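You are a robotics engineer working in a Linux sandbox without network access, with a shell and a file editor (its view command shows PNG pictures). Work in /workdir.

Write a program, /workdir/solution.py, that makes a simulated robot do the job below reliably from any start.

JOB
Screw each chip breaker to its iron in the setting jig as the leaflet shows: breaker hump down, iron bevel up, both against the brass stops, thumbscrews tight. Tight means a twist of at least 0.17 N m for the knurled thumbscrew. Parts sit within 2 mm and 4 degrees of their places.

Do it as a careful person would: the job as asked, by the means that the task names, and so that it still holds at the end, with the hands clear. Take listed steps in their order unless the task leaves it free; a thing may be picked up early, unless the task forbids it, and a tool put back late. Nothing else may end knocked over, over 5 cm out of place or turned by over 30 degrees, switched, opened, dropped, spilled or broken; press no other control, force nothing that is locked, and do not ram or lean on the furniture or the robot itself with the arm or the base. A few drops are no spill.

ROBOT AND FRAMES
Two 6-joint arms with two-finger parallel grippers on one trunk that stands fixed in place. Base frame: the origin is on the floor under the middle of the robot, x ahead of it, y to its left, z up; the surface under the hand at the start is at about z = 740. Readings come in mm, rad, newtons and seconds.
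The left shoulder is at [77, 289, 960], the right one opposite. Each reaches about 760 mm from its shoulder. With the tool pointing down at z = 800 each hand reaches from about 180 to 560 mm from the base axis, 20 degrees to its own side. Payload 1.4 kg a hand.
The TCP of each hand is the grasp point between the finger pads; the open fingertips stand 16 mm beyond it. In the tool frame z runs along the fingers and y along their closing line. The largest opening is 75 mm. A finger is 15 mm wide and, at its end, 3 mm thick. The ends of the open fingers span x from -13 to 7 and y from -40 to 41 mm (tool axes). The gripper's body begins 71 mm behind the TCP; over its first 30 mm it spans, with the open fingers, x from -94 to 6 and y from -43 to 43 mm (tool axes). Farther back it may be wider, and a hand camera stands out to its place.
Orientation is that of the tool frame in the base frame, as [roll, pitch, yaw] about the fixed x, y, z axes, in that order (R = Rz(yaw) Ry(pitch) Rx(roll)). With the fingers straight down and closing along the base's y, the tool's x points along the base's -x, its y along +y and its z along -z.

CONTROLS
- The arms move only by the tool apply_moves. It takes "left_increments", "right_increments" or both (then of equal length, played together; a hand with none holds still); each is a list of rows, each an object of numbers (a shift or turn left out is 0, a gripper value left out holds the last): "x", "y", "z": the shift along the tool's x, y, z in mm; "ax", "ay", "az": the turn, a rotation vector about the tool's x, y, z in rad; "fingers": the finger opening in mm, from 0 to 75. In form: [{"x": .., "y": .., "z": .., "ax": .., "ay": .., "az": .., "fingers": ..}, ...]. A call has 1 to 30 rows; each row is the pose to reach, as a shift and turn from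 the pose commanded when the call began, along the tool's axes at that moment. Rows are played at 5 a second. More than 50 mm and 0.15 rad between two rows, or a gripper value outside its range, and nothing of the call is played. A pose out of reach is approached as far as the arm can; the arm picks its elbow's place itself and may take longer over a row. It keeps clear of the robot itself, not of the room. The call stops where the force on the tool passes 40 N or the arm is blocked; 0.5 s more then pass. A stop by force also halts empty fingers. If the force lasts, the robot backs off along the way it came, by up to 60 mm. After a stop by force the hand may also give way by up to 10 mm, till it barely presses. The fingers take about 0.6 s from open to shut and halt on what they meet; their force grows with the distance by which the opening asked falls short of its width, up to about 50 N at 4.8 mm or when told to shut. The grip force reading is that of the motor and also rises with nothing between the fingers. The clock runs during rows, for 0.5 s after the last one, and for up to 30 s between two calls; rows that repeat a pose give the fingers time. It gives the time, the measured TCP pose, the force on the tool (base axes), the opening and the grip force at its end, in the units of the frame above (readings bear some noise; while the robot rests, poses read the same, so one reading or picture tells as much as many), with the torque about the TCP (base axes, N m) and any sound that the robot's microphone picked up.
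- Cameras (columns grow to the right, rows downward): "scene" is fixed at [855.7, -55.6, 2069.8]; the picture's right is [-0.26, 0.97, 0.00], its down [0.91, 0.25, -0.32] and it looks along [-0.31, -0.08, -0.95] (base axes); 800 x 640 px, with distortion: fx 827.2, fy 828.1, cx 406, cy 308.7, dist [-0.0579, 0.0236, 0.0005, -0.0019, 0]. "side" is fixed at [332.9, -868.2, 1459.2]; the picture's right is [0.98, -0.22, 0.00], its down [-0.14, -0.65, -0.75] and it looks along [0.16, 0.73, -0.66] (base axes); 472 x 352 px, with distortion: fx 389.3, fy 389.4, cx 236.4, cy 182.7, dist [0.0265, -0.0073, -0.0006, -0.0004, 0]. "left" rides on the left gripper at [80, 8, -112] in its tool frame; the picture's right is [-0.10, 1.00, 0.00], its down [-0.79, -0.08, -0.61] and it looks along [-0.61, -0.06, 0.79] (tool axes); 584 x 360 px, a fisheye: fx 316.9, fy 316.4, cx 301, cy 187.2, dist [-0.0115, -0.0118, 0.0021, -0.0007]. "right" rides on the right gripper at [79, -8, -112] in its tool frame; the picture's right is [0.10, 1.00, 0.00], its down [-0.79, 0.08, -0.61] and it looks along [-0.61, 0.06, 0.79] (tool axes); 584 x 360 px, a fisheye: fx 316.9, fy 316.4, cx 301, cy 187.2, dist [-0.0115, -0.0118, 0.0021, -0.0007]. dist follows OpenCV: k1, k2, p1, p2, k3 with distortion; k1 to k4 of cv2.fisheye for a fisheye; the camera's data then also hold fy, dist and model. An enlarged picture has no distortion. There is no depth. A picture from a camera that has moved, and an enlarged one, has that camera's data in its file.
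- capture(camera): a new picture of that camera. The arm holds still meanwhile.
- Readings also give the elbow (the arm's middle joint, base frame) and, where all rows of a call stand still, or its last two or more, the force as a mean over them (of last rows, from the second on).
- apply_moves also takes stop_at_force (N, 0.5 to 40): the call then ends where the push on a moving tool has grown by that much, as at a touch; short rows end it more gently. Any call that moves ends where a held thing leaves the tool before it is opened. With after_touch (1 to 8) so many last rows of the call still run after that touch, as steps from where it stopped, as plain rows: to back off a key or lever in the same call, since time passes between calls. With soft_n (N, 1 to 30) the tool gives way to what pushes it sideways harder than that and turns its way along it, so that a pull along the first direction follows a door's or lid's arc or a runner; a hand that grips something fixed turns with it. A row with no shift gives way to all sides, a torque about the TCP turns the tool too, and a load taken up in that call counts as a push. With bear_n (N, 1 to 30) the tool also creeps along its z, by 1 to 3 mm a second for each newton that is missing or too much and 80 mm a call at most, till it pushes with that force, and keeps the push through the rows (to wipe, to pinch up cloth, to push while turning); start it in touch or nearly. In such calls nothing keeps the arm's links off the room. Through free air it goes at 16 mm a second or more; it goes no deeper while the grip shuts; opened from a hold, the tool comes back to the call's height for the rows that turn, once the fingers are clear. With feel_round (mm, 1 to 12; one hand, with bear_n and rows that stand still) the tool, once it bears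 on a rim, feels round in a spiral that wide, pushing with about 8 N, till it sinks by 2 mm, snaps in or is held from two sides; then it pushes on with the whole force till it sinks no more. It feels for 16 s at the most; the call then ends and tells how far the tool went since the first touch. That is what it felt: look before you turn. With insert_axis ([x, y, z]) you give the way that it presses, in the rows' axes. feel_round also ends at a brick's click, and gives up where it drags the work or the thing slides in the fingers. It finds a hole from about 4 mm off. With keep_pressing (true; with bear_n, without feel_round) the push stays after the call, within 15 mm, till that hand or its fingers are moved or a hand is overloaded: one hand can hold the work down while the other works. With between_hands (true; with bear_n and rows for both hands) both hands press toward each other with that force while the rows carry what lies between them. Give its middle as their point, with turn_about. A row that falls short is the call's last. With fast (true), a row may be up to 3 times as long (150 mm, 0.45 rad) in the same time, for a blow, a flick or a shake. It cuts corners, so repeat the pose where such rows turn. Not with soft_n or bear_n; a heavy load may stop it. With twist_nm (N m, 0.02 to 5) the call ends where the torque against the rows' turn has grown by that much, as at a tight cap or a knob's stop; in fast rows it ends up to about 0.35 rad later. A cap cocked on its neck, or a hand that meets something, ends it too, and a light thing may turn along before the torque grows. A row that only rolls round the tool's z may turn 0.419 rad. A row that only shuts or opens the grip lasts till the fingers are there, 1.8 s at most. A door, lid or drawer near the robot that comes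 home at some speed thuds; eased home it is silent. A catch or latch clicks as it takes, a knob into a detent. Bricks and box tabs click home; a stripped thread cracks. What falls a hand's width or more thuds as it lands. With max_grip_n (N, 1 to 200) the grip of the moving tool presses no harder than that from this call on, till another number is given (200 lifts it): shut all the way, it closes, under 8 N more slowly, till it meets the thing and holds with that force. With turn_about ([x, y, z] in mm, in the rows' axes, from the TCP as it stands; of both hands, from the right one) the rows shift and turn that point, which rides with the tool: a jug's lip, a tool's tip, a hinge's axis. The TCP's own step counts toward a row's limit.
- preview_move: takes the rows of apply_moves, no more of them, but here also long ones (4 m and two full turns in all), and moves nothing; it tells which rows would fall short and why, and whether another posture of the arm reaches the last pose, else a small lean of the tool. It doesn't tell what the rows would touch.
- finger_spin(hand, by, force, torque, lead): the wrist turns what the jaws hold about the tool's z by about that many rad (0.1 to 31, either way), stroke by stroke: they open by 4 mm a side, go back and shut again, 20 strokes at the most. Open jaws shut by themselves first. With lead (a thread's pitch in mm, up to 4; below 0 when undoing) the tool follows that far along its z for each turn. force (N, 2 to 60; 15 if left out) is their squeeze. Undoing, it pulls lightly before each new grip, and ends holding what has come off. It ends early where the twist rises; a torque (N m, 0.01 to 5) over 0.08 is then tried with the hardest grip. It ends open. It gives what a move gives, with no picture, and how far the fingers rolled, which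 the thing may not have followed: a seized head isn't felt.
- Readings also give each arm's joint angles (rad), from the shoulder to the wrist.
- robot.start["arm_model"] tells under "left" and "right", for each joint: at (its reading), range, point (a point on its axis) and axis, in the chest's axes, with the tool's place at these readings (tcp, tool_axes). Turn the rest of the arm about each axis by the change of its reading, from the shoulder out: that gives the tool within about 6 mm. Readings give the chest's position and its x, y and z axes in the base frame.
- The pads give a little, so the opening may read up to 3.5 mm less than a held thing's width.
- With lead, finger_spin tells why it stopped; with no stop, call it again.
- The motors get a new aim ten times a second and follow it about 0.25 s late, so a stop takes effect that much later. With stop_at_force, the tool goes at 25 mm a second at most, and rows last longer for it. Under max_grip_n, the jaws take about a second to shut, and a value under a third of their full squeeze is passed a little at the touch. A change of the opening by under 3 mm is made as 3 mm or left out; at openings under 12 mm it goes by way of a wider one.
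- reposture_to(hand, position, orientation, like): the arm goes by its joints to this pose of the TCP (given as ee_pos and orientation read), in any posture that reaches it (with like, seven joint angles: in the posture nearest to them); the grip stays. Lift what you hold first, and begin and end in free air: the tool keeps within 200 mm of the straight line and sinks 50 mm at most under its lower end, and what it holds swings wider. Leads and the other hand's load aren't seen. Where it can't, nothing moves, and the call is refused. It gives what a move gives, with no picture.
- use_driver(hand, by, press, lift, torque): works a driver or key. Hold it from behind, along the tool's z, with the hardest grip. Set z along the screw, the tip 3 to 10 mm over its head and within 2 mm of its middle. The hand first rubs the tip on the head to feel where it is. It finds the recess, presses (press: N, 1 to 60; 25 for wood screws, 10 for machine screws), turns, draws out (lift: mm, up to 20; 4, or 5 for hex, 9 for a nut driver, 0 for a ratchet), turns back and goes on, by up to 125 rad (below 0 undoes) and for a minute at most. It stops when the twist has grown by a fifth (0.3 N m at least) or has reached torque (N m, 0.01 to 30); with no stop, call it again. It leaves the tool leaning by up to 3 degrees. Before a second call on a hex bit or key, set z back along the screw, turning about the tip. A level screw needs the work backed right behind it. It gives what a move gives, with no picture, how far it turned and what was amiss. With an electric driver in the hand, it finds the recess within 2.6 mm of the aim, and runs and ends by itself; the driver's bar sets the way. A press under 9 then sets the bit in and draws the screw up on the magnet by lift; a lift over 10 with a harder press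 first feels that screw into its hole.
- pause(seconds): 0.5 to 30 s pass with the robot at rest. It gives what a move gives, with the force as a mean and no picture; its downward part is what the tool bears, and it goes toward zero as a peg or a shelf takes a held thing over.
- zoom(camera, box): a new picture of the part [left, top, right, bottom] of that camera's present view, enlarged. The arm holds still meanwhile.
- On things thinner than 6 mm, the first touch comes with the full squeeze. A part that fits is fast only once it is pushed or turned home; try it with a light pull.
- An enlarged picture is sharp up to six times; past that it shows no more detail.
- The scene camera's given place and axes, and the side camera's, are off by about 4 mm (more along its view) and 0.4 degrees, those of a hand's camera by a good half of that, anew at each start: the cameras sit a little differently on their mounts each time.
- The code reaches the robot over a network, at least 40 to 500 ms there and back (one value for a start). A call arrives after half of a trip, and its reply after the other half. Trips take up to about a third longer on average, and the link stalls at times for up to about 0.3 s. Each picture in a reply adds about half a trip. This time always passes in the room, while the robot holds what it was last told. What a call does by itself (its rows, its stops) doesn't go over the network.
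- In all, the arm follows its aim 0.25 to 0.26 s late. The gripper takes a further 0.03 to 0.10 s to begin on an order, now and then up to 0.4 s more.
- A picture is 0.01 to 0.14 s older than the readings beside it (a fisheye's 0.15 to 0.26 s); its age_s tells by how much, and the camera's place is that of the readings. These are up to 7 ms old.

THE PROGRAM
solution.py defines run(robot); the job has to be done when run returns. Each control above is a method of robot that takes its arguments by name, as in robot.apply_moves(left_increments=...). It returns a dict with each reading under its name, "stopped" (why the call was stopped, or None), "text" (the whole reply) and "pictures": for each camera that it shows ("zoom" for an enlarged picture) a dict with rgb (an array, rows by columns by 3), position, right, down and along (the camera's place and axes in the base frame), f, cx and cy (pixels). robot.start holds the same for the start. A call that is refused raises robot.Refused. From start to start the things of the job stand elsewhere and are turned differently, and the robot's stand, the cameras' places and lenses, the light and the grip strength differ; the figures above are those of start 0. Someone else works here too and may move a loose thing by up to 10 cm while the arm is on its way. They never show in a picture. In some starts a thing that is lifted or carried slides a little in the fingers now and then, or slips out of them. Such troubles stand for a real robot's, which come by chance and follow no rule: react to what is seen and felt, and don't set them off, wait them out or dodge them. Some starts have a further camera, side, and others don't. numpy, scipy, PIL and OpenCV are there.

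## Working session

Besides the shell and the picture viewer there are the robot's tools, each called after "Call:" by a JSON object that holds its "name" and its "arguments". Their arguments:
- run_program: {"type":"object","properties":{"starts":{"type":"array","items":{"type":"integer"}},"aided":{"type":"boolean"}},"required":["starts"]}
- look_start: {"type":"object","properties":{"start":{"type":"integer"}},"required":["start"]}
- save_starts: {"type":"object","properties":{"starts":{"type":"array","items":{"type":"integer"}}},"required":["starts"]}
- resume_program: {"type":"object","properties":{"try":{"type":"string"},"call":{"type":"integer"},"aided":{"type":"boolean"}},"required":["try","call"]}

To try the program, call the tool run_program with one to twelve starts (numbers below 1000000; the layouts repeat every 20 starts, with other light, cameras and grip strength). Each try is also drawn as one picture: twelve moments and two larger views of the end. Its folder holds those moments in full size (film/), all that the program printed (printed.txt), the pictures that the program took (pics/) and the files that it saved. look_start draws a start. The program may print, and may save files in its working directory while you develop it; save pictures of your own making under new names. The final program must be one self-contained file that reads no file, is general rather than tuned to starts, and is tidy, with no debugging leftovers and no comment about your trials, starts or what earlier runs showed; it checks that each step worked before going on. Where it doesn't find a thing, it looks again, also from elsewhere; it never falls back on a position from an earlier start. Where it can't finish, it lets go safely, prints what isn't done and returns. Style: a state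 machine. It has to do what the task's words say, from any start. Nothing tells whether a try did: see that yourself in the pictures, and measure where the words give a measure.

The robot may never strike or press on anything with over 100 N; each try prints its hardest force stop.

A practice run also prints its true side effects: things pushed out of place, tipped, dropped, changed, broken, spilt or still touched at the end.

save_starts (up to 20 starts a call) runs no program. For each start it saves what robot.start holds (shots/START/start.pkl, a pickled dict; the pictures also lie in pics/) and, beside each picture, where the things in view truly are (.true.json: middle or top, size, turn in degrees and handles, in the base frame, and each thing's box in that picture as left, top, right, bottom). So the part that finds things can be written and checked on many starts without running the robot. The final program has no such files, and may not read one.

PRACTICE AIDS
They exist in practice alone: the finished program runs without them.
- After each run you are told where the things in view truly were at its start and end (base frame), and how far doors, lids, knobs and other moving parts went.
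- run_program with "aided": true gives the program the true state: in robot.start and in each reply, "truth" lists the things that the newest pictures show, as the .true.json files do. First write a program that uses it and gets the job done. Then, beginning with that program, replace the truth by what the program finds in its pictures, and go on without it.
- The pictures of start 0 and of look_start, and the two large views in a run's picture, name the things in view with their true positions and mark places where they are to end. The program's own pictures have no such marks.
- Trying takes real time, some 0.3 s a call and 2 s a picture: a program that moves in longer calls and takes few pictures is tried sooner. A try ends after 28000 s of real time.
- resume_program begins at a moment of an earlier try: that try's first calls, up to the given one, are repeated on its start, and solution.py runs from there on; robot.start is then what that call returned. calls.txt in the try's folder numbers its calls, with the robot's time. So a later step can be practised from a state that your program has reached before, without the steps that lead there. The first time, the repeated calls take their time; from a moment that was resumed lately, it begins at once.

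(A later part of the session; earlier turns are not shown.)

```bash
cd /workdir; wc -l src/*.py; ls runs | tail -15; cat src/f_job.py
```

```text
  312 src/a_geometry.py
  318 src/b_vision.py
  349 src/c_things.py
  250 src/d_arm.py
  277 src/e_bench.py
  440 src/f_job.py
 1946 total
033_start107
035_start102
035_start104
035_start105
035_start106
035_start108
035_start109
035_start110
035_start111
035_start113
035_start114
m_start3
m_start4
m_start5
m_start7

# -------------------------------------------------------------------------------- the job

SEARCH_SPOTS = np.array([(-270, 110, 10), (-270, -110, 10), (-260, 0, 10), (-110, 0, 25),
                         (-120, 200, 15), (-120, -210, 15), (-280, 280, 10), (-280, -280, 10)], float)
BEARING_SPOTS = np.array([(-140, 40, 20), (-130, 150, 15), (-90, 0, 20), (-180, 0, 15), (-130, 80, 15)])
TWISTS, FELT_TWIST, BEARING = (0.2, 0.36), 0.27, 4.0
FARTHEST_STRAY = 220.0
MOST_TROUBLES, MOST_MOVES, MOST_SETBACKS = 25, 70, 10


class Job:
    """The state machine: each state is a method that does one step and returns the next state."""

    def __init__(self, robot):
        self.robot, self.bench = robot, Bench(robot)
        self.move = self.screw = self.stroke = None
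        self.troubles = self.moves = self.searches = self.strokes = self.stops = 0
        self.setbacks = {thing: 0 for thing in self.bench.things}
        self.checked, self.spoilt = [], []

    def run(self):
        state = self.get_bearings
        while state:
            try:
                state = state()
            except (Trouble, self.robot.Refused, ValueError) as trouble:
                print(f"{state.__name__}: {trouble}")
                self.troubles += 1
                if state == self.give_up:
                    break
                state = self.recover if self.troubles < MOST_TROUBLES else self.give_up
        self.report()

    # finding the way about

    def get_bearings(self):
        """Finds the station and the plates, and learns where each hand truly is."""
        bench = self.bench
        bench.notice(bench.overview(), bench.things)
        for arm in bench.arms:
            views = bench.tour(BEARING_SPOTS * (1, arm.side, 1), [arm], 130)
            if len(list(islice((view for view in views if view.matched), 3))) < 2:
                raise Trouble(f"the {arm.name} hand's camera doesn't make out the jig")
        return self.choose

    def due(self):
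        """The things that the leaflet's present step still asks for."""
        bench = self.bench
        for step in (bench.breakers, bench.irons):
            left = [plate for plate in step if not plate.seated and plate.bay not in self.spoilt]
            if left or step not in self.checked:
                return left
        return [screw for screw in bench.screws if not screw.tight and screw.bay not in self.spoilt
                and self.setbacks[screw] < MOST_SETBACKS and self.goals(screw)]

    def goals(self, thing):
        if isinstance(thing, Plate):
            return [thing.seat]
        taken = [screw.bay for screw in self.bench.screws if screw is not thing]
        return [self.bench.hole(bay) for bay in BAYS if bay not in taken + self.spoilt]

    def plan(self, thing):
        """The next move for a thing. After setbacks, chance has a say, so that other ways get tried."""
        return self.bench.next_move(thing, self.goals(thing), min(self.setbacks[thing], 3) / 2)

    def choose(self):
        """Picks the next move. A bay is left alone once a plate has had too many setbacks."""
        self.spoilt += [plate.bay for plate in self.bench.breakers + self.bench.irons
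                        if self.setbacks[plate] >= MOST_SETBACKS and not plate.seated]
        due = self.due()
        if not due:
            return self.check_jig
        if self.moves > MOST_MOVES:
            return self.give_up
        for screw in (each for each in due if isinstance(each, Screw)):
            self.judge(screw)
            if screw.bay:
                self.screw = screw
                return self.reach_screw if screw.seated else self.check_jig
        if any(thing.place is None for thing in due) and self.searches < 2:
            return self.search
        best = None
        for thing in sorted((each for each in due if each.place is not None),
                            key=lambda each: (self.setbacks[each], each.place[0, 3])):
            move = self.plan(thing)
            best = min(move, best or move, key=lambda each: each.cost)
            if best.cost < 4:
                break
        if best is None or np.isinf(best.cost):
            for thing in due:
                thing.lose()
                self.setbacks[thing] += 3
            self.searches = 0
            raise Trouble(f"no way is known to fetch the {due[0].name}")
        self.move, self.moves = best, self.moves + 1
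        return self.approach

    def search(self):
        """Looks for what is missing: from above, and with the hands' cameras from several sides."""
        bench, due = self.bench, self.due()
        self.searches += 1
        for view in chain([bench.overview()], bench.tour(SEARCH_SPOTS)):
            bench.notice(view, due)
            if all(thing.place is not None for thing in due):
                self.searches = 0
                break
        return self.choose

    def sight(self, arm, thing):
        """Measures a lying thing anew from where the hand is; tells whether it was seen."""
        bench = self.bench
        view = bench.look(arm)
        thing.lose()
        bench.notice(view, [thing])
        if thing.place is not None and apart(thing.place, thing.last_place)[0] > FARTHEST_STRAY:
            thing.place = None
        return thing.place is not None

    # moving a thing

    def approach(self):
        """Brings the hand over the thing and makes sure that it still lies as planned for."""
        bench, move = self.bench, self.move
        thing, planned = move.thing, move.thing.place
        bench.travel(move.arm, shift(z=HOVER) @ move.hand, move.opening)
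        if not self.sight(move.arm, thing):
            raise Trouble(f"the {thing.name} is no longer where it was")
        if self.judge(thing):
            return self.choose
        self.move = self.plan(thing) if self.has_strayed(thing, planned) else bench.adjusted(move, planned)
        if np.isinf(self.move.cost):
            return self.choose
        if ((self.move.arm, self.move.how, self.move.opening) != (move.arm, move.how, move.opening)
                or np.dot(apart(self.move.hand, move.hand), (1, 60)) > 20):
            self.moves += 1
            return self.approach if self.moves <= MOST_MOVES else self.give_up
        return {"grasp": self.grasp, "drag": self.drag, "pinch": self.pinch}[move.how]

    @staticmethod
    def has_strayed(thing, planned):
        axis = 0 if isinstance(thing, Plate) else 2
        return (apart(thing.place, planned)[0] > 2.5
                or np.linalg.norm((thing.place - planned)[:3, axis]) > 4 * DEG)

    def come_down(self):
        """Lowers the hand to just over its place on the thing, by a last look at both."""
        thing, arm = self.move.thing, self.move.arm
        for _ in range(3):
            planned = thing.place
            arm.go(shift(z=14) @ self.move.hand, pace=12)
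            if not self.sight(arm, thing) or apart(thing.place, planned)[0] > 12:
                break
            self.move = self.bench.adjusted(self.move, planned)
            if apart(thing.place, planned)[0] < 4:
                arm.settle(shift(z=14) @ self.move.hand)
                return self.move.hand
        raise Trouble(f"the {thing.name} has moved")

    def drag(self):
        """Draws a plate that lies too far off toward the robot."""
        hand = self.come_down()
        plate, arm, goal = self.move.thing, self.move.arm, self.move.goal
        before, pull = plate.place, shift(x=goal[0, 3] - plate.place[0, 3] - WRIST_LAG)
        press = shift(z=-np.interp(np.arccos(-hand[2, 2]), (10 * DEG, 42 * DEG), (12, 26)))
        arm.go(press @ hand, pull @ press @ hand, pace=6)
        plate.place = goal
        arm.go(pull @ shift(z=HOVER) @ hand, pace=10)
        if not self.sight(arm, plate) or apart(plate.place, before)[0] < 8:
            raise Trouble(f"the {plate.name} didn't follow the fingers")
        return self.choose

    def close_on(self):
        """Takes the thing between the fingers; tells the hand's place there."""
        hand = self.come_down()
        bench, thing, arm = self.bench, self.move.thing, self.move.arm
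        if carry(hand, hand_points(thing.width, thing.width))[:, 2].min() < 1.5:
            arm.go(shift(z=-3) @ hand, pace=4)
        else:
            arm.go(hand, pace=4)
            arm.settle(hand, tries=2)
        arm.grip(0, thing.GRIP_FORCE)
        bench.held, bench.in_hand = thing, inverse(arm.place) @ thing.place
        bench.in_hand[1, 3] = 0
        thing.picked_up()
        return hand

    def pinch(self):
        """Takes a screw out of a tight spot and lets it lie in the open."""
        bench, arm, hand = self.bench, self.move.arm, self.close_on()
        if not 4 < arm.opening < 28:
            raise Trouble("the thumbscrew isn't in the fingers")
        arm.go(shift(z=HOVER) @ hand, pace=7)
        bench.travel(arm, shift(z=15) @ self.landing())
        bench.look(arm)
        self.let_go()
        return self.choose

    def grasp(self):
        hand = self.close_on()
        self.check_hold()
        self.move.arm.go(shift(z=HOVER - 5) @ hand, pace=7)
        self.measure_hold()
        return self.carry

    def check_hold(self):
        thing, arm = self.bench.held, self.move.arm
        if not -3.5 < arm.opening - thing.width < 3:
            raise Trouble(f"the {thing.name} isn't in the fingers: they are {arm.opening:.1f} mm apart")

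    def measure_hold(self):
        """Sees how the thing now sits in the fingers."""
        bench, arm = self.bench, self.move.arm
        self.check_hold()
        thing, view = bench.held, bench.look(arm)
        if isinstance(thing, Screw):
            view = bench.enlarged(view, thing.place[:3, 3], 30)
        axes = np.kron(np.eye(2), arm.place[:3, :3])
        best = Sighting(None, 0.0)
        for slide, pitch in ((1.5, 2), (8, 10)):
            if best.rating < PLAIN:
                spread = np.diag([slide, 1.5, slide, 1.5 * DEG, pitch * DEG, 1.5 * DEG]) ** 2
                sighting = thing.measure(view, thing.place, axes @ spread @ axes.T)
                best = sighting if sighting.rating > best.rating + 0.05 else best
        if best.rating < FAINT:
            raise Trouble(f"the {thing.name} can't be made out in the fingers")
        thing.place, bench.in_hand = best.place, inverse(arm.place) @ best.place

    def landing(self):
        """The hand's place that puts the held thing at its goal, or at a rest if that has none."""
        bench, thing, arm, goal = self.bench, self.move.thing, self.move.arm, self.move.goal
        ground, points = bench.ground(), hand_points(thing.width, thing.opening)
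        spins = pose(turn_about(Z, np.arange(0, 360, 10 if isinstance(thing, Screw) else 360) * DEG))
        for goals in (lambda: [goal], lambda: thing.rests(ground)):
            places = (np.reshape(goals(), (-1, 1, 4, 4)) @ spins).reshape(-1, 4, 4)
            hands = places @ inverse(bench.in_hand)
            costs = (effort(arm, shift(z=2) @ hands, points, ground)
                     + np.array([np.dot(apart(hand, arm.place), (0.003, 0.3)) for hand in hands]))
            if np.isfinite(costs).any():
                self.move = self.move._replace(goal=places[costs.argmin()])
                return hands[costs.argmin()]
        raise Trouble(f"the {thing.name} sits too badly in the fingers")

    def carry(self):
        """Brings the held thing to just over its goal."""
        bench, arm = self.bench, self.move.arm
        for _ in range(4):
            hand = self.landing()
            bench.travel(arm, shift(z=HOVER - 8) @ hand)
            self.measure_hold()
            if np.dot(apart(self.landing(), hand), (1, 60)) < 15:
                break
        for _ in range(3):
            hand = self.landing()
            over = shift(z=11 if isinstance(bench.held, Plate) else 7) @ hand
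            arm.go(over, pace=6)
            arm.settle(over)
            self.measure_hold()
            if np.dot(apart(self.landing(), hand), (1, 60)) < 5:
                break
        return self.set_down

    def set_down(self):
        """Lowers the held thing into its place and lets go. A plate is slid up to its stop."""
        bench, arm = self.bench, self.move.arm
        hand, thing, goal = self.landing(), bench.held, self.move.goal
        at_goal = any(apart(goal, each)[0] < 1 for each in self.goals(thing))
        if isinstance(thing, Plate) and at_goal:
            pivot = shift(x=thing.front - 26)
            tipped = goal @ pivot @ pose(turn_about(Y, 2.2 * DEG * (not thing.is_iron))) @ inverse(pivot)
            back = shift(x=-1.2 if thing.is_iron else -2.5) @ tipped @ inverse(bench.in_hand)
            arm.settle(shift(z=11) @ back)
            arm.go(shift(z=-1) @ back, shift(x=3.5, z=-2) @ tipped @ inverse(bench.in_hand),
                   shift(x=3.5, z=-4) @ hand, pace=2)
        else:
            arm.settle(shift(z=7) @ hand, within=0.5)
            arm.go(shift(z=-1.5) @ hand, pace=2)
        self.check_hold()
        arm.grip(thing.opening)
        bench.held, thing.place = None, goal
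        self.judge(thing)
        arm.go(shift(z=HOVER - 10) @ hand, pace=7)
        self.sight(arm, thing)
        if not self.judge(thing) and at_goal:
            self.setbacks[thing] += 1
        return self.choose

    def judge(self, thing):
        """Notes and tells whether a thing, as last seen, sits in its place in the jig."""
        thing.seated = False
        if thing.place is None or thing.idle:
            return False
        if isinstance(thing, Plate):
            off = carry(thing.place, thing.corners) - carry(thing.seat, thing.corners)
            if np.linalg.norm(off, axis=1).max() < 2.0:
                thing.seated, thing.place = True, thing.seat
        elif thing.place[2, 2] > np.cos(12 * DEG):
            for bay in BAYS:
                if np.linalg.norm((self.bench.hole(bay) - thing.place)[:3, 3] * (1, 1, 0.4)) < 3.5:
                    thing.seated, thing.bay = True, bay
        return thing.seated

    # screwing down

    def reach_screw(self):
        """Brings the open fingers round the head of a screw that stands in its hole."""
        bench, screw = self.bench, self.screw
        self.stroke = bench.best_stroke(screw, min(self.setbacks[screw], 2) / 2)
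        if np.isinf(self.stroke.cost):
            self.spoilt.append(screw.bay)
            raise Trouble("no hand has room to turn the thumbscrew")
        arm, hands, self.strokes, self.stops = self.stroke.arm, self.stroke_places(), 0, 0
        self.move = Move(0, screw, arm, None, None, "turn", screw.opening)
        bench.travel(arm, shift(z=HOVER - 10) @ hands[-1], screw.opening)
        self.sight(arm, screw)
        if not self.judge(screw):
            raise Trouble("the thumbscrew doesn't stand in its hole")
        self.swing(shift(z=HOVER - 10) @ hands[::-1])
        arm.go(shift(z=8) @ hands[0], pace=5)
        bench.look(arm)
        arm.go(hands[0], pace=4)
        return self.turn_screw

    def stroke_places(self):
        _, _, lean, depth, yaws = self.stroke
        sunk = min(self.screw.turns + 0.5, Screw.TURNS) * Screw.PITCH
        return turning(self.bench.hole(self.screw.bay)[:3, 3] - sunk * Z, yaws, lean, depth)

    def swing(self, hands):
        """Leads the open hand round the screw."""
        arm = self.stroke.arm
        if arm.follow(arm.eased(np.r_[[arm.read], arm.as_read(hands)], 1.5 * GENTLE_BEND)):
            raise Trouble("the hand has met something beside the thumbscrew")

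    def turn_screw(self):
        """One stroke, bearing down a little. One that meets the twist is followed by a short one."""
        screw, arm, hands = self.screw, self.stroke.arm, self.stroke_places()
        hands = hands[:5] if self.stops else hands
        if self.strokes % 4 == 3:
            self.bench.look(arm)
        arm.settle(hands[0], within=1.2, tries=2)
        arm.grip(0)
        if abs(arm.opening - screw.width) > 3:
            raise Trouble("the thumbscrew isn't between the fingers")
        arm.play([shift(z=-BEARING) @ arm.command] * 2)
        before = arm.read
        stopped = arm.trace(hands, twist_nm=TWISTS[self.stops]) or ""
        swept = apart(before, arm.read)[1]
        self.stops = self.stops + 1 if "torque" in stopped or arm.torque[2] > FELT_TWIST else 0
        arm.play([shift(z=0 if stopped else BEARING) @ arm.command] * 4, screw.opening)
        screw.turns += swept / (2 * np.pi)
        self.strokes += 1
        if self.stops == 2 or not self.stops and (stopped or screw.turns > Screw.TURNS + 1.5):
            return self.leave_screw
        self.swing(np.r_[shift(z=2) @ hands[:round(swept / STROKE_STEP) + 1][::-1], hands[:1]])
        return self.turn_screw

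    def leave_screw(self):
        """A screw is tight if it has twice stood the twist and is seen, or counted, to be run down."""
        screw, arm = self.screw, self.stroke.arm
        arm.go(shift(z=HOVER - 10) @ arm.place, pace=7)
        self.sight(arm, screw)
        if not self.judge(screw):
            raise Trouble("the thumbscrew is gone from its hole")
        run_down = screw.place[2, 3] < Screw.TIGHT_HEIGHT + 1.5
        screw.tight = self.stops == 2 and (run_down or screw.turns > Screw.TURNS - 0.3)
        if not screw.tight:
            screw.idle = screw.turns > Screw.TURNS + 1.5 and not run_down
            raise Trouble("the thumbscrew hasn't come tight")
        return self.choose

    # checking and ending

    def check_jig(self):
        """With the arms away, sees from above that all plates laid so far sit in their places.

        Plates that have left their bay with a screw in them are left alone.
        """
        bench = self.bench
        step = bench.irons if bench.breakers in self.checked else bench.breakers
        view = bench.enlarged(bench.overview(), np.array([-100.0, -5, 28]), 135)
        match_station(view, pose(position=STATION_MIDDLE), spread_of(1, 1, 0.05, 0.2), 0)
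        for plate in (each for each in step if each.bay not in self.spoilt):
            place, rating = plate.measure(view, plate.seat, spread_of(2, 0.3, 0.3, 1.5))
            plate.lose()
            if rating > FAINT:
                plate.place = place
            if not self.judge(plate) and any(screw.bay is plate.bay for screw in bench.screws):
                self.spoilt.append(plate.bay)
        for screw in bench.screws:
            if not screw.seated and screw.bay not in self.spoilt:
                screw.bay = None
        if step in self.checked:
            return self.choose if self.due() else None
        if all(plate.seated or plate.bay in self.spoilt for plate in step):
            self.checked.append(step)
        return self.choose

    def let_go(self):
        """Lowers whatever is held onto what lies below, opens the fingers and lifts the hand."""
        bench, arm = self.bench, self.move.arm
        thing = bench.held
        if thing and arm.opening > 8:
            spots = carry(arm.place, np.r_[carry(bench.in_hand, thing.skin[::20]),
                                           hand_points(arm.opening, arm.opening)])
            drop = (spots[:, 2] - bench.ground().at(spots)).min() - 3
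            if drop > 1:
                arm.go(shift(z=-drop) @ arm.place, pace=4)
        if thing:
            bench.held = None
            thing.lose()
        arm.grip(min(max(arm.opening + 12, 36), 75))
        arm.go(arm.raised(arm.place, max(arm.place[2, 3] + 15, 75)), pace=10)

    def recover(self):
        if self.bench.station is None or any(arm.wood is None for arm in self.bench.arms):
            return self.get_bearings
        if self.move:
            self.setbacks[self.move.thing] += 1
            self.let_go()
            self.move = None
        return self.choose

    def give_up(self):
        if self.move:
            self.let_go()
        for arm in self.bench.arms:
            self.bench.park(arm)

    def report(self):
        bench = self.bench
        left = [f"the {plate.name} isn't in its place" for plate in bench.breakers + bench.irons
                if not plate.seated]
        left += [f"no thumbscrew is tight in the {bay.name} bay" for bay in BAYS
                 if not any(screw.tight and screw.bay is bay for screw in bench.screws)]
        print("Not done: " + "; ".join(left) if left else "All three chip breakers are screwed on.")


def run(robot):
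    Job(robot).run()
```

```bash
cd /workdir; cat src/d_arm.py; cat dev/harness.py; cat dev/lg; cat dev/sm; cat dev/build
```

```text
# ----------------------------------------------------------------------------------- arms

UPPER_ARM, FOREARM, SHOULDER_OUT, WRIST_LINK = 264.0, 252.3, 20.0, 73.8
WRIST_IN_TOOL = np.array([-44.0, 0.0, -166.5])
ERROR_SPREAD = np.r_[[0.05] * 6, [0.02] * 4, [15] * 3, [0.005] * 3, [3] * 3, [0.006] * 3]
LOCAL_SPREAD = np.r_[[1.0] * 3, [0.3 * DEG] * 3]
TRAIL_RANGE = np.array([(-4, -4, -2, -0.04, -0.04, -0.04), (4, 4, 14, 0.04, 0.04, 0.04)])
GENTLE_BEND = 0.022
Posture = namedtuple("Posture", "joints margin points axes")


def posture(place, foot):
    """The joints that bring the tool to a place (base frame), and the room left to their ends."""
    tool_x, tool_y, tool_z = np.moveaxis(place[..., :3, :3], -1, 0)
    wrist = place[..., :3, :3] @ WRIST_IN_TOOL + place[..., :3, 3] - foot
    out = unit(wrist * (1, 1, 0))
    side = np.cross(Z, out)
    pitch = np.arctan2(dot(tool_z, out), -tool_z[..., 2])
    swing = np.arcsin(np.clip(dot(tool_z, side), -1, 1))
    cos, sin = np.cos(pitch)[..., None], np.sin(pitch)[..., None]
    swing_axis = out * cos + Z * sin
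    roll = np.arctan2(dot(swing_axis, tool_y), -dot(swing_axis, tool_x))
    knuckle = wrist - WRIST_LINK * (out * sin - Z * cos)
    ahead, up = dot(knuckle, out) - SHOULDER_OUT, knuckle[..., 2]
    span = np.hypot(ahead, up)
    elbow = np.arccos(np.clip((span ** 2 - UPPER_ARM ** 2 - FOREARM ** 2)
                              / (2 * UPPER_ARM * FOREARM), -1, 1))
    shoulder = np.arctan2(ahead, up) - np.arctan2(FOREARM * np.sin(elbow),
                                                  UPPER_ARM + FOREARM * np.cos(elbow))
    bend = np.pi - pitch - shoulder - elbow
    angles = [1.536 - abs(bend - 0.24), 2.059 - abs(roll), 2.7 - elbow, 1.5 - abs(swing)]
    margin = np.minimum(UPPER_ARM + FOREARM - span, 150 * np.min(angles, 0))
    root = SHOULDER_OUT * out
    middle = root + UPPER_ARM * (out * np.sin(shoulder)[..., None] + Z * np.cos(shoulder)[..., None])
    heading = np.arctan2(out[..., 1], out[..., 0])
    return Posture(np.stack([heading, shoulder, elbow, bend, swing, roll], -1), margin,
                   foot + np.stack([0 * root, root, middle, knuckle, wrist, wrist], -2),
                   np.stack([Z + 0 * out, side, side, side, swing_axis, tool_z], -2))


def joint_slopes(place, stance):
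    """How the tool shifts and turns with each joint."""
    lever = place[..., None, :3, 3] - stance.points
    return np.swapaxes(np.concatenate([np.cross(stance.axes, lever), stance.axes], -1), -1, -2)


def error_slopes(place, foot):
    """How the tool strays from its reading with joint offsets, sag, and the arm's two ends."""
    stance = posture(place, foot)
    joints = joint_slopes(place, stance)
    weight_at = place[..., :3, :3] @ (-44, 0, -100) + place[..., :3, 3]
    load = dot(np.cross(weight_at[..., None, :] - stance.points, -Z), stance.axes) / 300
    ends = np.zeros(place.shape[:-2] + (6, 12))
    ends[..., :3, 0:3] = ends[..., 3:, 3:6] = np.eye(3)
    ends[..., :3, 3:6] = np.cross((place[..., :3, 3] - foot)[..., None, :], np.eye(3))
    ends[..., :3, 6:9] = ends[..., 3:, 9:12] = place[..., :3, :3]
    return np.concatenate([joints, (joints * load[..., None, :])[..., 1:5], ends], -1)


def split_yaw(rotation, near):
    """A tool's yaw, within half a turn of near, and the rest of its turn from pointing down."""
    yaw = np.arctan2(-rotation[1, 0] - rotation[0, 1], rotation[1, 1] - rotation[0, 0])
    yaw = near + (yaw - near + np.pi) % (2 * np.pi) - np.pi
    return yaw, turn_vector(hand_axes(yaw).T @ rotation)


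class Arm:
    """One arm with its camera. Places are the true ones, in the station's frame."""

    def __init__(self, robot, name):
        start = robot.start
        self.robot, self.name = robot, name
        self.side = 1 if name == "left" else -1
        self.foot = np.add(start["chest position"],
                           np.multiply(start["arm_model"][name]["point"][0], (1, 1, 0)))
        self.station = np.eye(4)
        self.take(start)
        self.command = self.read
        self.mount = inverse(self.read) @ camera_place(start["pictures"][name])
        self.wood = None
        self.error = np.zeros(len(ERROR_SPREAD) + 6)
        self.doubt = np.diag(np.r_[ERROR_SPREAD, LOCAL_SPREAD] ** 2)
        self.learnt_at = posture(self.read, self.foot).joints

    def take(self, reply):
        """Notes the readings of a reply."""
        def reading(key):
            return np.array(reply[f"{self.name}_{key}"], float)

        self.read = pose(Rotation.from_euler("xyz", reading("orientation")).as_matrix(),
                         reading("ee_pos"))
        self.opening = float(reading("grip_width"))
        self.force, self.torque = reading("force"), reading("wrist_torque")

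    def kinship(self, read):
        """How much of the last picture's local error still holds at a reading."""
        gap = posture(read, self.foot).joints - self.learnt_at
        return np.exp(-np.linalg.norm(gap, axis=-1) / 0.8)

    def stray(self, read):
        return (error_slopes(read, self.foot) @ self.error[:-6]
                + self.kinship(read)[..., None] * self.error[-6:])

    @property
    def place(self):
        return inverse(self.station) @ moved(self.read, self.stray(self.read))

    def as_read(self, place, rounds=3):
        """What the arm reads when its tool is at a place."""
        read = true = self.station @ place
        for _ in range(rounds):
            read = moved(true, -self.stray(read))
        return read

    def leeway(self, read):
        """How far a reading is from the end of the arm's reach and from the robot's deck."""
        return np.minimum(posture(read, self.foot).margin, 2 * deck_room(read))

    def margin(self, place):
        return np.minimum(self.leeway(self.as_read(place, 1)), 2 * deck_room(self.station @ place))

    def learn(self, view):
        """Finds the view's true place by the station's edges, and the arm's error by that."""
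        keep = np.r_[np.ones(len(ERROR_SPREAD)), [self.kinship(self.read) * 0.98] * 6]
        error, doubt = self.error * keep, self.doubt * np.outer(keep, keep)
        doubt[-6:, -6:] += np.diag(LOCAL_SPREAD ** 2 * (1 - keep[-6:] ** 2))
        slopes = (np.kron(np.eye(2), self.station[:3, :3].T)
                  @ np.c_[error_slopes(self.read, self.foot), np.eye(6)])
        spread = slopes @ doubt @ slopes.T
        fit = match_station(view, self.place, spread + np.diag(LOCAL_SPREAD ** 2) / 2)
        if fit.share >= 0.55 and fit.matched * fit.share ** 2 >= 15:
            gain = doubt @ slopes.T @ np.linalg.inv(spread)
            left = np.linalg.inv(np.linalg.inv(spread) + fit.information)
            self.error = error + gain @ fit.change
            self.doubt = doubt - gain @ (spread - left) @ gain.T
            self.learnt_at = posture(self.read, self.foot).joints
            seen = self.station @ view.place @ inverse(self.mount)
            self.error[-6:] += change_between(self.station @ self.place, seen)
            if self.wood is None:
                self.wood = view.wood = view.wood_colour()
            return True
        view.place = self.place @ self.mount
        return False

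    def view(self, things):
        """A picture of the hand's camera, taken once the arm has come to rest."""
        self.take(self.robot.pause(seconds=0.5))
        picture = self.robot.capture(camera=self.name)["pictures"][self.name]
        own = [(hand_body(self.opening), inverse(self.mount)), (DECK, inverse(self.read @ self.mount))]
        return View(picture, self.name, self.place @ self.mount, own, things, self.wood)

    def route(self, start, goal, pace):
        """Readings along the way between two, a row apart, with a soft start and end."""
        ends = (start, goal)
        (yaw, tilt), (end_yaw, end_tilt) = (
            split_yaw(end[:3, :3], posture(end, self.foot).joints[0]) for end in ends)
        step = goal[:3, 3] - start[:3, 3]
        angle = np.hypot(end_yaw - yaw, np.linalg.norm(end_tilt - tilt))
        count = int(np.ceil(1.4 * max(np.linalg.norm(step) / pace, angle / 0.14, 1)))
        time = np.arange(1, count + 1) / count
        part = 0.4 * time + 0.3 * (1 - np.cos(np.pi * time))
        axes = hand_axes(yaw + part * (end_yaw - yaw)) @ turn(tilt + np.outer(part, end_tilt - tilt))
        line = start[:3, 3] + np.outer(part, step)
        inward = unit((self.foot - line) * (1, 1, 0)) * np.sin(np.pi * part)[:, None]
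        needed = min(8, *(self.leeway(end) - 1 for end in ends))
        routes = [pose(axes, line + bulge * inward) for bulge in (0, 10, 20, 40, -20, -40, 70)
                  if abs(bulge) <= 3 * count]
        route = max(routes, key=lambda route: min(self.leeway(route).min(), needed))
        return self.eased(np.r_[[start], route], max(GENTLE_BEND, pace / 250))

    def rows_needed(self, path, bend):
        """For each step of a path: the rows that keep shoulder, elbow and wrist to a bend a row."""
        joints = posture(path, self.foot).joints[:, 1:4]
        return np.maximum(abs(np.diff(joints, axis=0)).max(1) / bend, 1)

    def eased(self, path, bend):
        """A path, less its start, slowed where the joints would be too quick to keep to it."""
        rows = np.r_[0, np.cumsum(self.rows_needed(path, bend))]
        times = np.interp(np.linspace(0, rows[-1], round(rows[-1]) + 1)[1:], rows, range(len(path)))
        steps = np.minimum(np.int32(times), len(path) - 2)
        return np.array([moved(path[step], (time - step) * change_between(*path[step:step + 2]))
                         for step, time in zip(steps, times)])

    def play(self, commands, fingers=None, **options):
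        """Sends the tool through some commanded poses; tells why it was stopped, if so."""
        steps = []
        for last, command in zip([self.command] + commands, commands):
            change = change_between(last, command)
            count = int(max(np.divide(apart(last, command), (48, 0.148)))) + 1
            steps += [moved(last, change * (index + 1) / count) for index in range(count)]
        for first in range(0, len(steps), 30):
            some = np.array(steps[first:first + 30])
            rows = [dict(zip(("x", "y", "z", "ax", "ay", "az"), row))
                    for row in change_between(np.eye(4), inverse(self.command) @ some).tolist()]
            if fingers is not None:
                rows[0]["fingers"] = float(fingers)
            reply = self.robot.apply_moves(**{f"{self.name}_increments": rows}, **options)
            self.take(reply)
            strayed = np.dot(apart(self.read, some[-1]), (1, 100)) > 8 and "out of reach" in reply["text"]
            self.command = self.read if reply["stopped"] or strayed else some[-1]
            if reply["stopped"] or strayed:
                return reply["stopped"] or "out of reach"
        return None

    def follow(self, readings, fingers=None, **options):
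        """Leads the tool through some readings, allowing for how far it trails its command."""
        trail = change_between(self.read, self.command).clip(*TRAIL_RANGE)
        commands = list(moved(readings, trail))
        return self.play(commands + commands[-1:], fingers, **options)

    def trace(self, places, **options):
        """Leads the tool gently along some places, bearing on what it holds as it does at the first."""
        path = self.as_read(places)
        lead = change_between(path[0], self.command)
        return self.play(list(moved(self.eased(path, GENTLE_BEND), lead)), **options)

    def go_read(self, goals, fingers=None, pace=35.0):
        if self.leeway(np.array(goals)).min() < 0:
            raise Trouble(f"the {self.name} arm can't reach that far")
        routes = [self.route(start, goal, pace) for start, goal in zip([self.read] + goals, goals)]
        stopped = self.follow(np.concatenate(routes), fingers)
        if stopped:
            raise Trouble(f"the {self.name} arm didn't get there: {stopped}")

    def go(self, *places, fingers=None, pace=35.0):
        self.go_read([self.as_read(place) for place in places], fingers, pace)

    def settle(self, place, within=0.7, tries=3):
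        """Takes out what the soft joints leave between the tool and a place."""
        for _ in range(tries):
            miss = change_between(self.read, self.as_read(place))
            if np.linalg.norm(miss * (1, 1, 1, 80, 80, 80)) < within:
                break
            self.play([moved(self.command, 0.6 * miss)] * 2)

    def grip(self, opening, force=200):
        self.play([self.command] * 4, opening, max_grip_n=force)

    def raised(self, place, height):
        """A place lifted to a height, and drawn in as far as the arm's reach then asks."""
        inward = unit((carry(inverse(self.station), self.foot) - place[:3, 3]) * (1, 1, 0))
        places = pose(position=np.outer((0, 5, 10, 20, 30, 45, 60, -15, -30), inward)
                      + max(height - place[2, 3], 0) * Z) @ place
        return places[np.minimum(self.margin(places), 6).argmax()]

    @property
    def parking(self):
        """The reading at which the arm is out of the way and out of the scene camera's view."""
        return pose(hand_axes(45 * DEG * self.side), (240, 470 * self.side, 1000))
import os; os.environ['OMP_NUM_THREADS']=os.environ['OPENBLAS_NUM_THREADS']='1'
import lib,pickle,copy,traceback,sys,time,io
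from lib import *
cv2.setNumThreads(1)
class Rec2:
    def __init__(s,robot):
        s._r=robot; s.start=robot.start; s.Refused=robot.Refused; s.n=0; s.f=open('rec.pkl','wb'); s.t=open('log.txt','w'); s.truth=robot.start.get('truth') or []; s.t0=time.time(); s.time=0; s.seen={}
    def put(s,kind,data): pickle.dump((s.n,kind,data),s.f); s.f.flush()
    def say(s,*a): print(f'[{s.n} {s.time:.0f}]',*a,file=s.t,flush=True)
    def __getattr__(s,name):
        def call(**k):
            r=getattr(s._r,name)(**k); s.n+=1; s.time=r.get('time_s',s.time)
            if r.get('truth'): s.truth=r['truth']
            if r.get('stopped'): s.say('STOPPED',r['stopped'][:90])
            for l in r['text'].split('\n'):
                if 'out of reach' in l or l and not l.startswith(('left','right','time_s','chest','taken','stopped','stops so','truth')) and 'f, cx and cy' not in l: s.say('TEXT',l[:160])
            for c,p in (r.get('pictures') or {}).items(): p['n']=s.n; os.makedirs('im',exist_ok=True); cv2.imwrite(f'im/{s.n:03d}.png',p['rgb'][...,::-1],[cv2.IMWRITE_PNG_COMPRESSION,1])
            s.put('call',(name,k,{a:b for a,b in r.items() if a not in('pictures','text')})); return r
        return call
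def f3(p):
    return '(%.1f %.1f %.1f'%tuple(p[:3,3])+' y%.1f t%.1f@%.0f)'%(np.arctan2(p[1,0],p[0,0])/DEG,np.arccos(np.clip(p[2,2],-1,1))/DEG,np.arctan2(p[1,2],p[0,2])/DEG)
def fh(p):
    return '(%.0f %.0f %.0f'%tuple(p[:3,3])+' yaw%.0f lean%.0f cant%.0f)'%(np.arctan2(-p[0,1],p[1,1])/DEG,np.arcsin(-p[2,0])/DEG,np.arcsin(p[2,1])/DEG)
def tname(t): return t.name.replace('chip breaker','B').replace('iron','I').replace('thumb','')
def meta(v): return dict(lens={k:x for k,x in v.lens.items() if k!='rgb'},place=v.place,hand=(getattr(v,'opening',36),v.own[0][1],v.own[1][1]) if v.own else None,wood=v.wood,things=[t.place for t in v.things])
def main(robot,s0=None,resume=None,patch=None):
    R=Rec2(robot); J0=None
    cwd=os.getcwd(); 
    try: s0=int(cwd.split('start')[-1].split('_')[0]) if s0 is None else s0
    except Exception: pass
    if resume:
        R.start=shot(s0%20); job=Job(R); snap=[(n,d) for n,k,d in load('/workdir/runs/'+resume[0]) if k=='snap' and n==resume[1]][-1][1]; R.n=resume[1]
        restore(job,snap); first=snap['state']
    else: job=Job(R); first=None
    B=job.bench; J0=Jof(s0)
    lib.print=lambda *a: R.say('PRINT',*a)
    def tru(t,p):
        c=[x for x in R.truth if x['name'].replace('plane ','').replace('knurled ','')==t.name]
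        if not c or p is None: return ''
        x=min(c,key=lambda x:np.linalg.norm(x['centre']-J0-p[:3,3])); q=x['centre']-J0
        return 'true(%.0f %.0f %.0f y%.0f t%s top%.0f)'%(*q,x['yaw']+180,x.get('tilt'),x['foot_top_z'][1]-740)
    def wrap(cls,name,after):
        f=getattr(cls,name)
        def g(self,*a,**k):
            r=f(self,*a,**k); after(self,r,*a,**k); return r
        setattr(cls,name,g)
    depth=[0]
    def aft_meas(t,r,view,start,spread):
        if sys._getframe(2).f_code.co_name!='sighting':
            c=change_between(start,r.place); R.say('  measure',tname(t),f3(r.place),'r%.2f'%r.rating,'d',c[:3].round(1),(c[3:]/DEG).round(1),tru(t,r.place)); R.put('measure',dict(view=meta(view),thing=B.things.index(t),start=start,spread=spread,result=tuple(r)))
    wrap(Thing,'measure',aft_meas); wrap(Screw,'measure',aft_meas)
    def aft_sight(t,r,view,ground,near=None,*more):
        R.say('  sighting',tname(t),'near' if near is not None else 'any',r.place is not None and f3(r.place),'r%.2f'%r.rating,tru(t,r.place)); R.put('sighting',dict(view=meta(view),thing=B.things.index(t),near=near,result=tuple(r)))
    wrap(Plate,'sighting',aft_sight); wrap(Screw,'sighting',aft_sight)
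    def aft_view(a,v,*x): v.opening=a.opening
    wrap(Arm,'view',aft_view)
    wrap(Bench,'enlarged',lambda b,v,v0,*x: setattr(v,'opening',getattr(v0,'opening',36)))
    ms=lib.match_station; last=[None]
    def ms2(*a,**k): last[0]=ms(*a,**k); return last[0]
    lib.match_station=ms2
    ln=Arm.learn
    def learn(a,v):
        b=a.place; m=meta(v); st={k:copy.deepcopy(x) for k,x in a.__dict__.items() if k!='robot'}; ok=ln(a,v); c=change_between(b,a.place); R.say('  learn',a.name[0],'ok' if ok else 'FAIL',last[0].matched,'%.2f'%last[0].share,c[:3].round(1),(c[3:]/DEG).round(1),fh(a.place)); R.put('learn',dict(view=m,arm=st,ok=ok,place=v.place)); return ok
    Arm.learn=learn
    def aft_grip(a,r,o,*x,**k):
        if o==0: R.say('  grip %.1f'%a.opening)
    wrap(Arm,'grip',aft_grip)
    def aft_follow(a,r,reads,**k):
        if 'twist_nm' in k: R.say('  stroke %.2f'%job.screw.turns,fh(a.place),'T',a.torque.round(2),'F',a.force.round(0),tru(job.screw,job.screw.place))
    wrap(Arm,'trace',aft_follow)
    for name in STATES:
        def mk(name,f):
            def g(self):
                m=self.move; t=time.process_time()
                if name in('choose','reach_screw','carry','set_down','grasp'): R.put('snap',snapshot(job,name))
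                if name!='turn_screw': R.say(name.upper(),*((tname(m.thing),m.arm.name[0],'c%.1f'%m.cost,fh(m.hand),'->',f3(m.goal),m.how) if name in('approach','grasp','drag','pinch') else ()))
                try: return f(self)
                except (Trouble,R.Refused) as e: R.say('TROUBLE',name,str(e)[:200]); raise
            g.__name__=name; setattr(Job,name,g)
        mk(name,getattr(Job,name))
    if first: job.get_bearings=getattr(job,first)
    if patch: patch(job,R)
    try: job.run()
    except Exception as e: R.say("CRASH",traceback.format_exc()); print("CRASH",repr(e)[:200])
    print('troubles',job.troubles,'moves',job.moves,'seated',sum(p.seated for p in B.things[:6]),'tight',sum(s.tight for s in B.screws),'t %.0f'%R.time)
    R.say('END troubles',job.troubles,'moves',job.moves,'tight',sum(s.tight for s in B.screws),'real %.0f cpu %.0f'%(time.time()-R.t0,time.process_time()))
STATES=[n for n in('get_bearings','choose','search','approach','drag','grasp','carry','set_down','reach_screw','turn_screw','leave_screw','check_jig','recover','give_up','pinch','turn_over') if hasattr(Job,n)]
class P(pickle.Pickler):
    def persistent_id(s,o): return s.ids.get(id(o))
class U(pickle.Unpickler):
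    def persistent_load(s,k): return s.objs[k]
def objs(job): B=job.bench; return [job,job.robot,B,*B.arms,*B.things,*BAYS,B.breakers,B.irons,B.screws,B.things,B.arms]
def snapshot(job,state):
    O=objs(job); f=io.BytesIO(); p=P(f); p.ids={id(o):i+1 for i,o in enumerate(O)}
    skip=('lines','parts','holds','skin','dots','rims','body','hulls','corners','hold_costs','seat','get_bearings')
    p.dump([{k:v for k,v in o.__dict__.items() if k not in skip and not callable(v)} if hasattr(o,'__dict__') and o is not job.robot else None for o in O]); return dict(state=state,data=f.getvalue())
def restore(job,snap):
    O=objs(job); u=U(io.BytesIO(snap['data'])); u.objs={i+1:o for i,o in enumerate(O)}
    for o,d in zip(O,u.load()):
        if d: o.__dict__.update(d)
def rebuild(run,m,things):
    L=dict(m['lens']); L['rgb']=cv2.imread(f"/workdir/runs/{run}/im/{L['n']:03d}.png")[...,::-1]
    for t,p in zip(things,m['things']): t.place=p
    return View(L,'x',m['place'],[(hand_body(m['hand'][0]),m['hand'][1])]+[(DECK,x) for x in m['hand'][2:]] if m['hand'] else (),things,m['wood'])
def new_things():
    return [Plate(b,True) for b in BAYS][::-1]+[Plate(b,False) for b in BAYS][::-1]+[Screw() for _ in BAYS]
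#!/bin/bash
# lg RUN FROM TO [pattern-to-drop]
awk -v a=$2 -v b=$3 '{n=substr($1,2)+0; if(n>=a&&n<=b)print}' /workdir/runs/$1*/log.txt | grep -v "${4:-learn . ok\|CHOOSE$}" | cut -c1-${W:-165}
#!/usr/bin/env python3
import sys,glob,re
for pre in sys.argv[1:]:
  for d in sorted(glob.glob('/workdir/runs/'+pre+'*')):
    try: L=open(d+'/log.txt').read().split('\n')
    except Exception: print(d,'no log'); continue
    o=[]; fails=0; k=0
    for l in L:
        m=re.match(r'\[(\d+) (\d+)\] (.*)',l)
        if not m: continue
        n,t,x=m.groups(); w=x.split()
        if w[0] in('GRASP','DRAG','PINCH'):
            nm=w[1][0]+w[2] if w[1]!='screw' else 'S'; o.append(f"{n}:{w[0][0] if w[0]!='GRASP' else ''}{nm}{w[3 if nm!='S' else 2]}")
        elif w[0]=='REACH_SCREW': o.append(f'{n}:T')
        elif w[0]=='SEARCH': o.append(f'{n}:search')
        elif w[0]=='TROUBLE':
            k+=1
            if k<7: o.append(f"[{n} {' '.join(w[1:])[:75]}]")
        elif w[0]=='STOPPED' and 'torque' not in x: o.append(f'<{n} {x[8:40]}>')
        elif w[0] in('END','CRASH'): o.append(f'{x} t={t}')
        elif 'FAIL' in x: fails+=1
    print(d.split('/')[-1],' '.join(o if len(o)<45 else o[:40]+['...']+o[-2:]),'learnfail',fails)
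#!/bin/bash
# build: single file;  build dev: stub
cd /workdir
if [ "$1" = dev ]; then cp dev/stub.py solution.py; else cat src/[a-z]_*.py > solution.py; python3 -m py_compile solution.py; python3 -m pyflakes solution.py 2>/dev/null; rm -rf __pycache__; wc -l solution.py; fi
```

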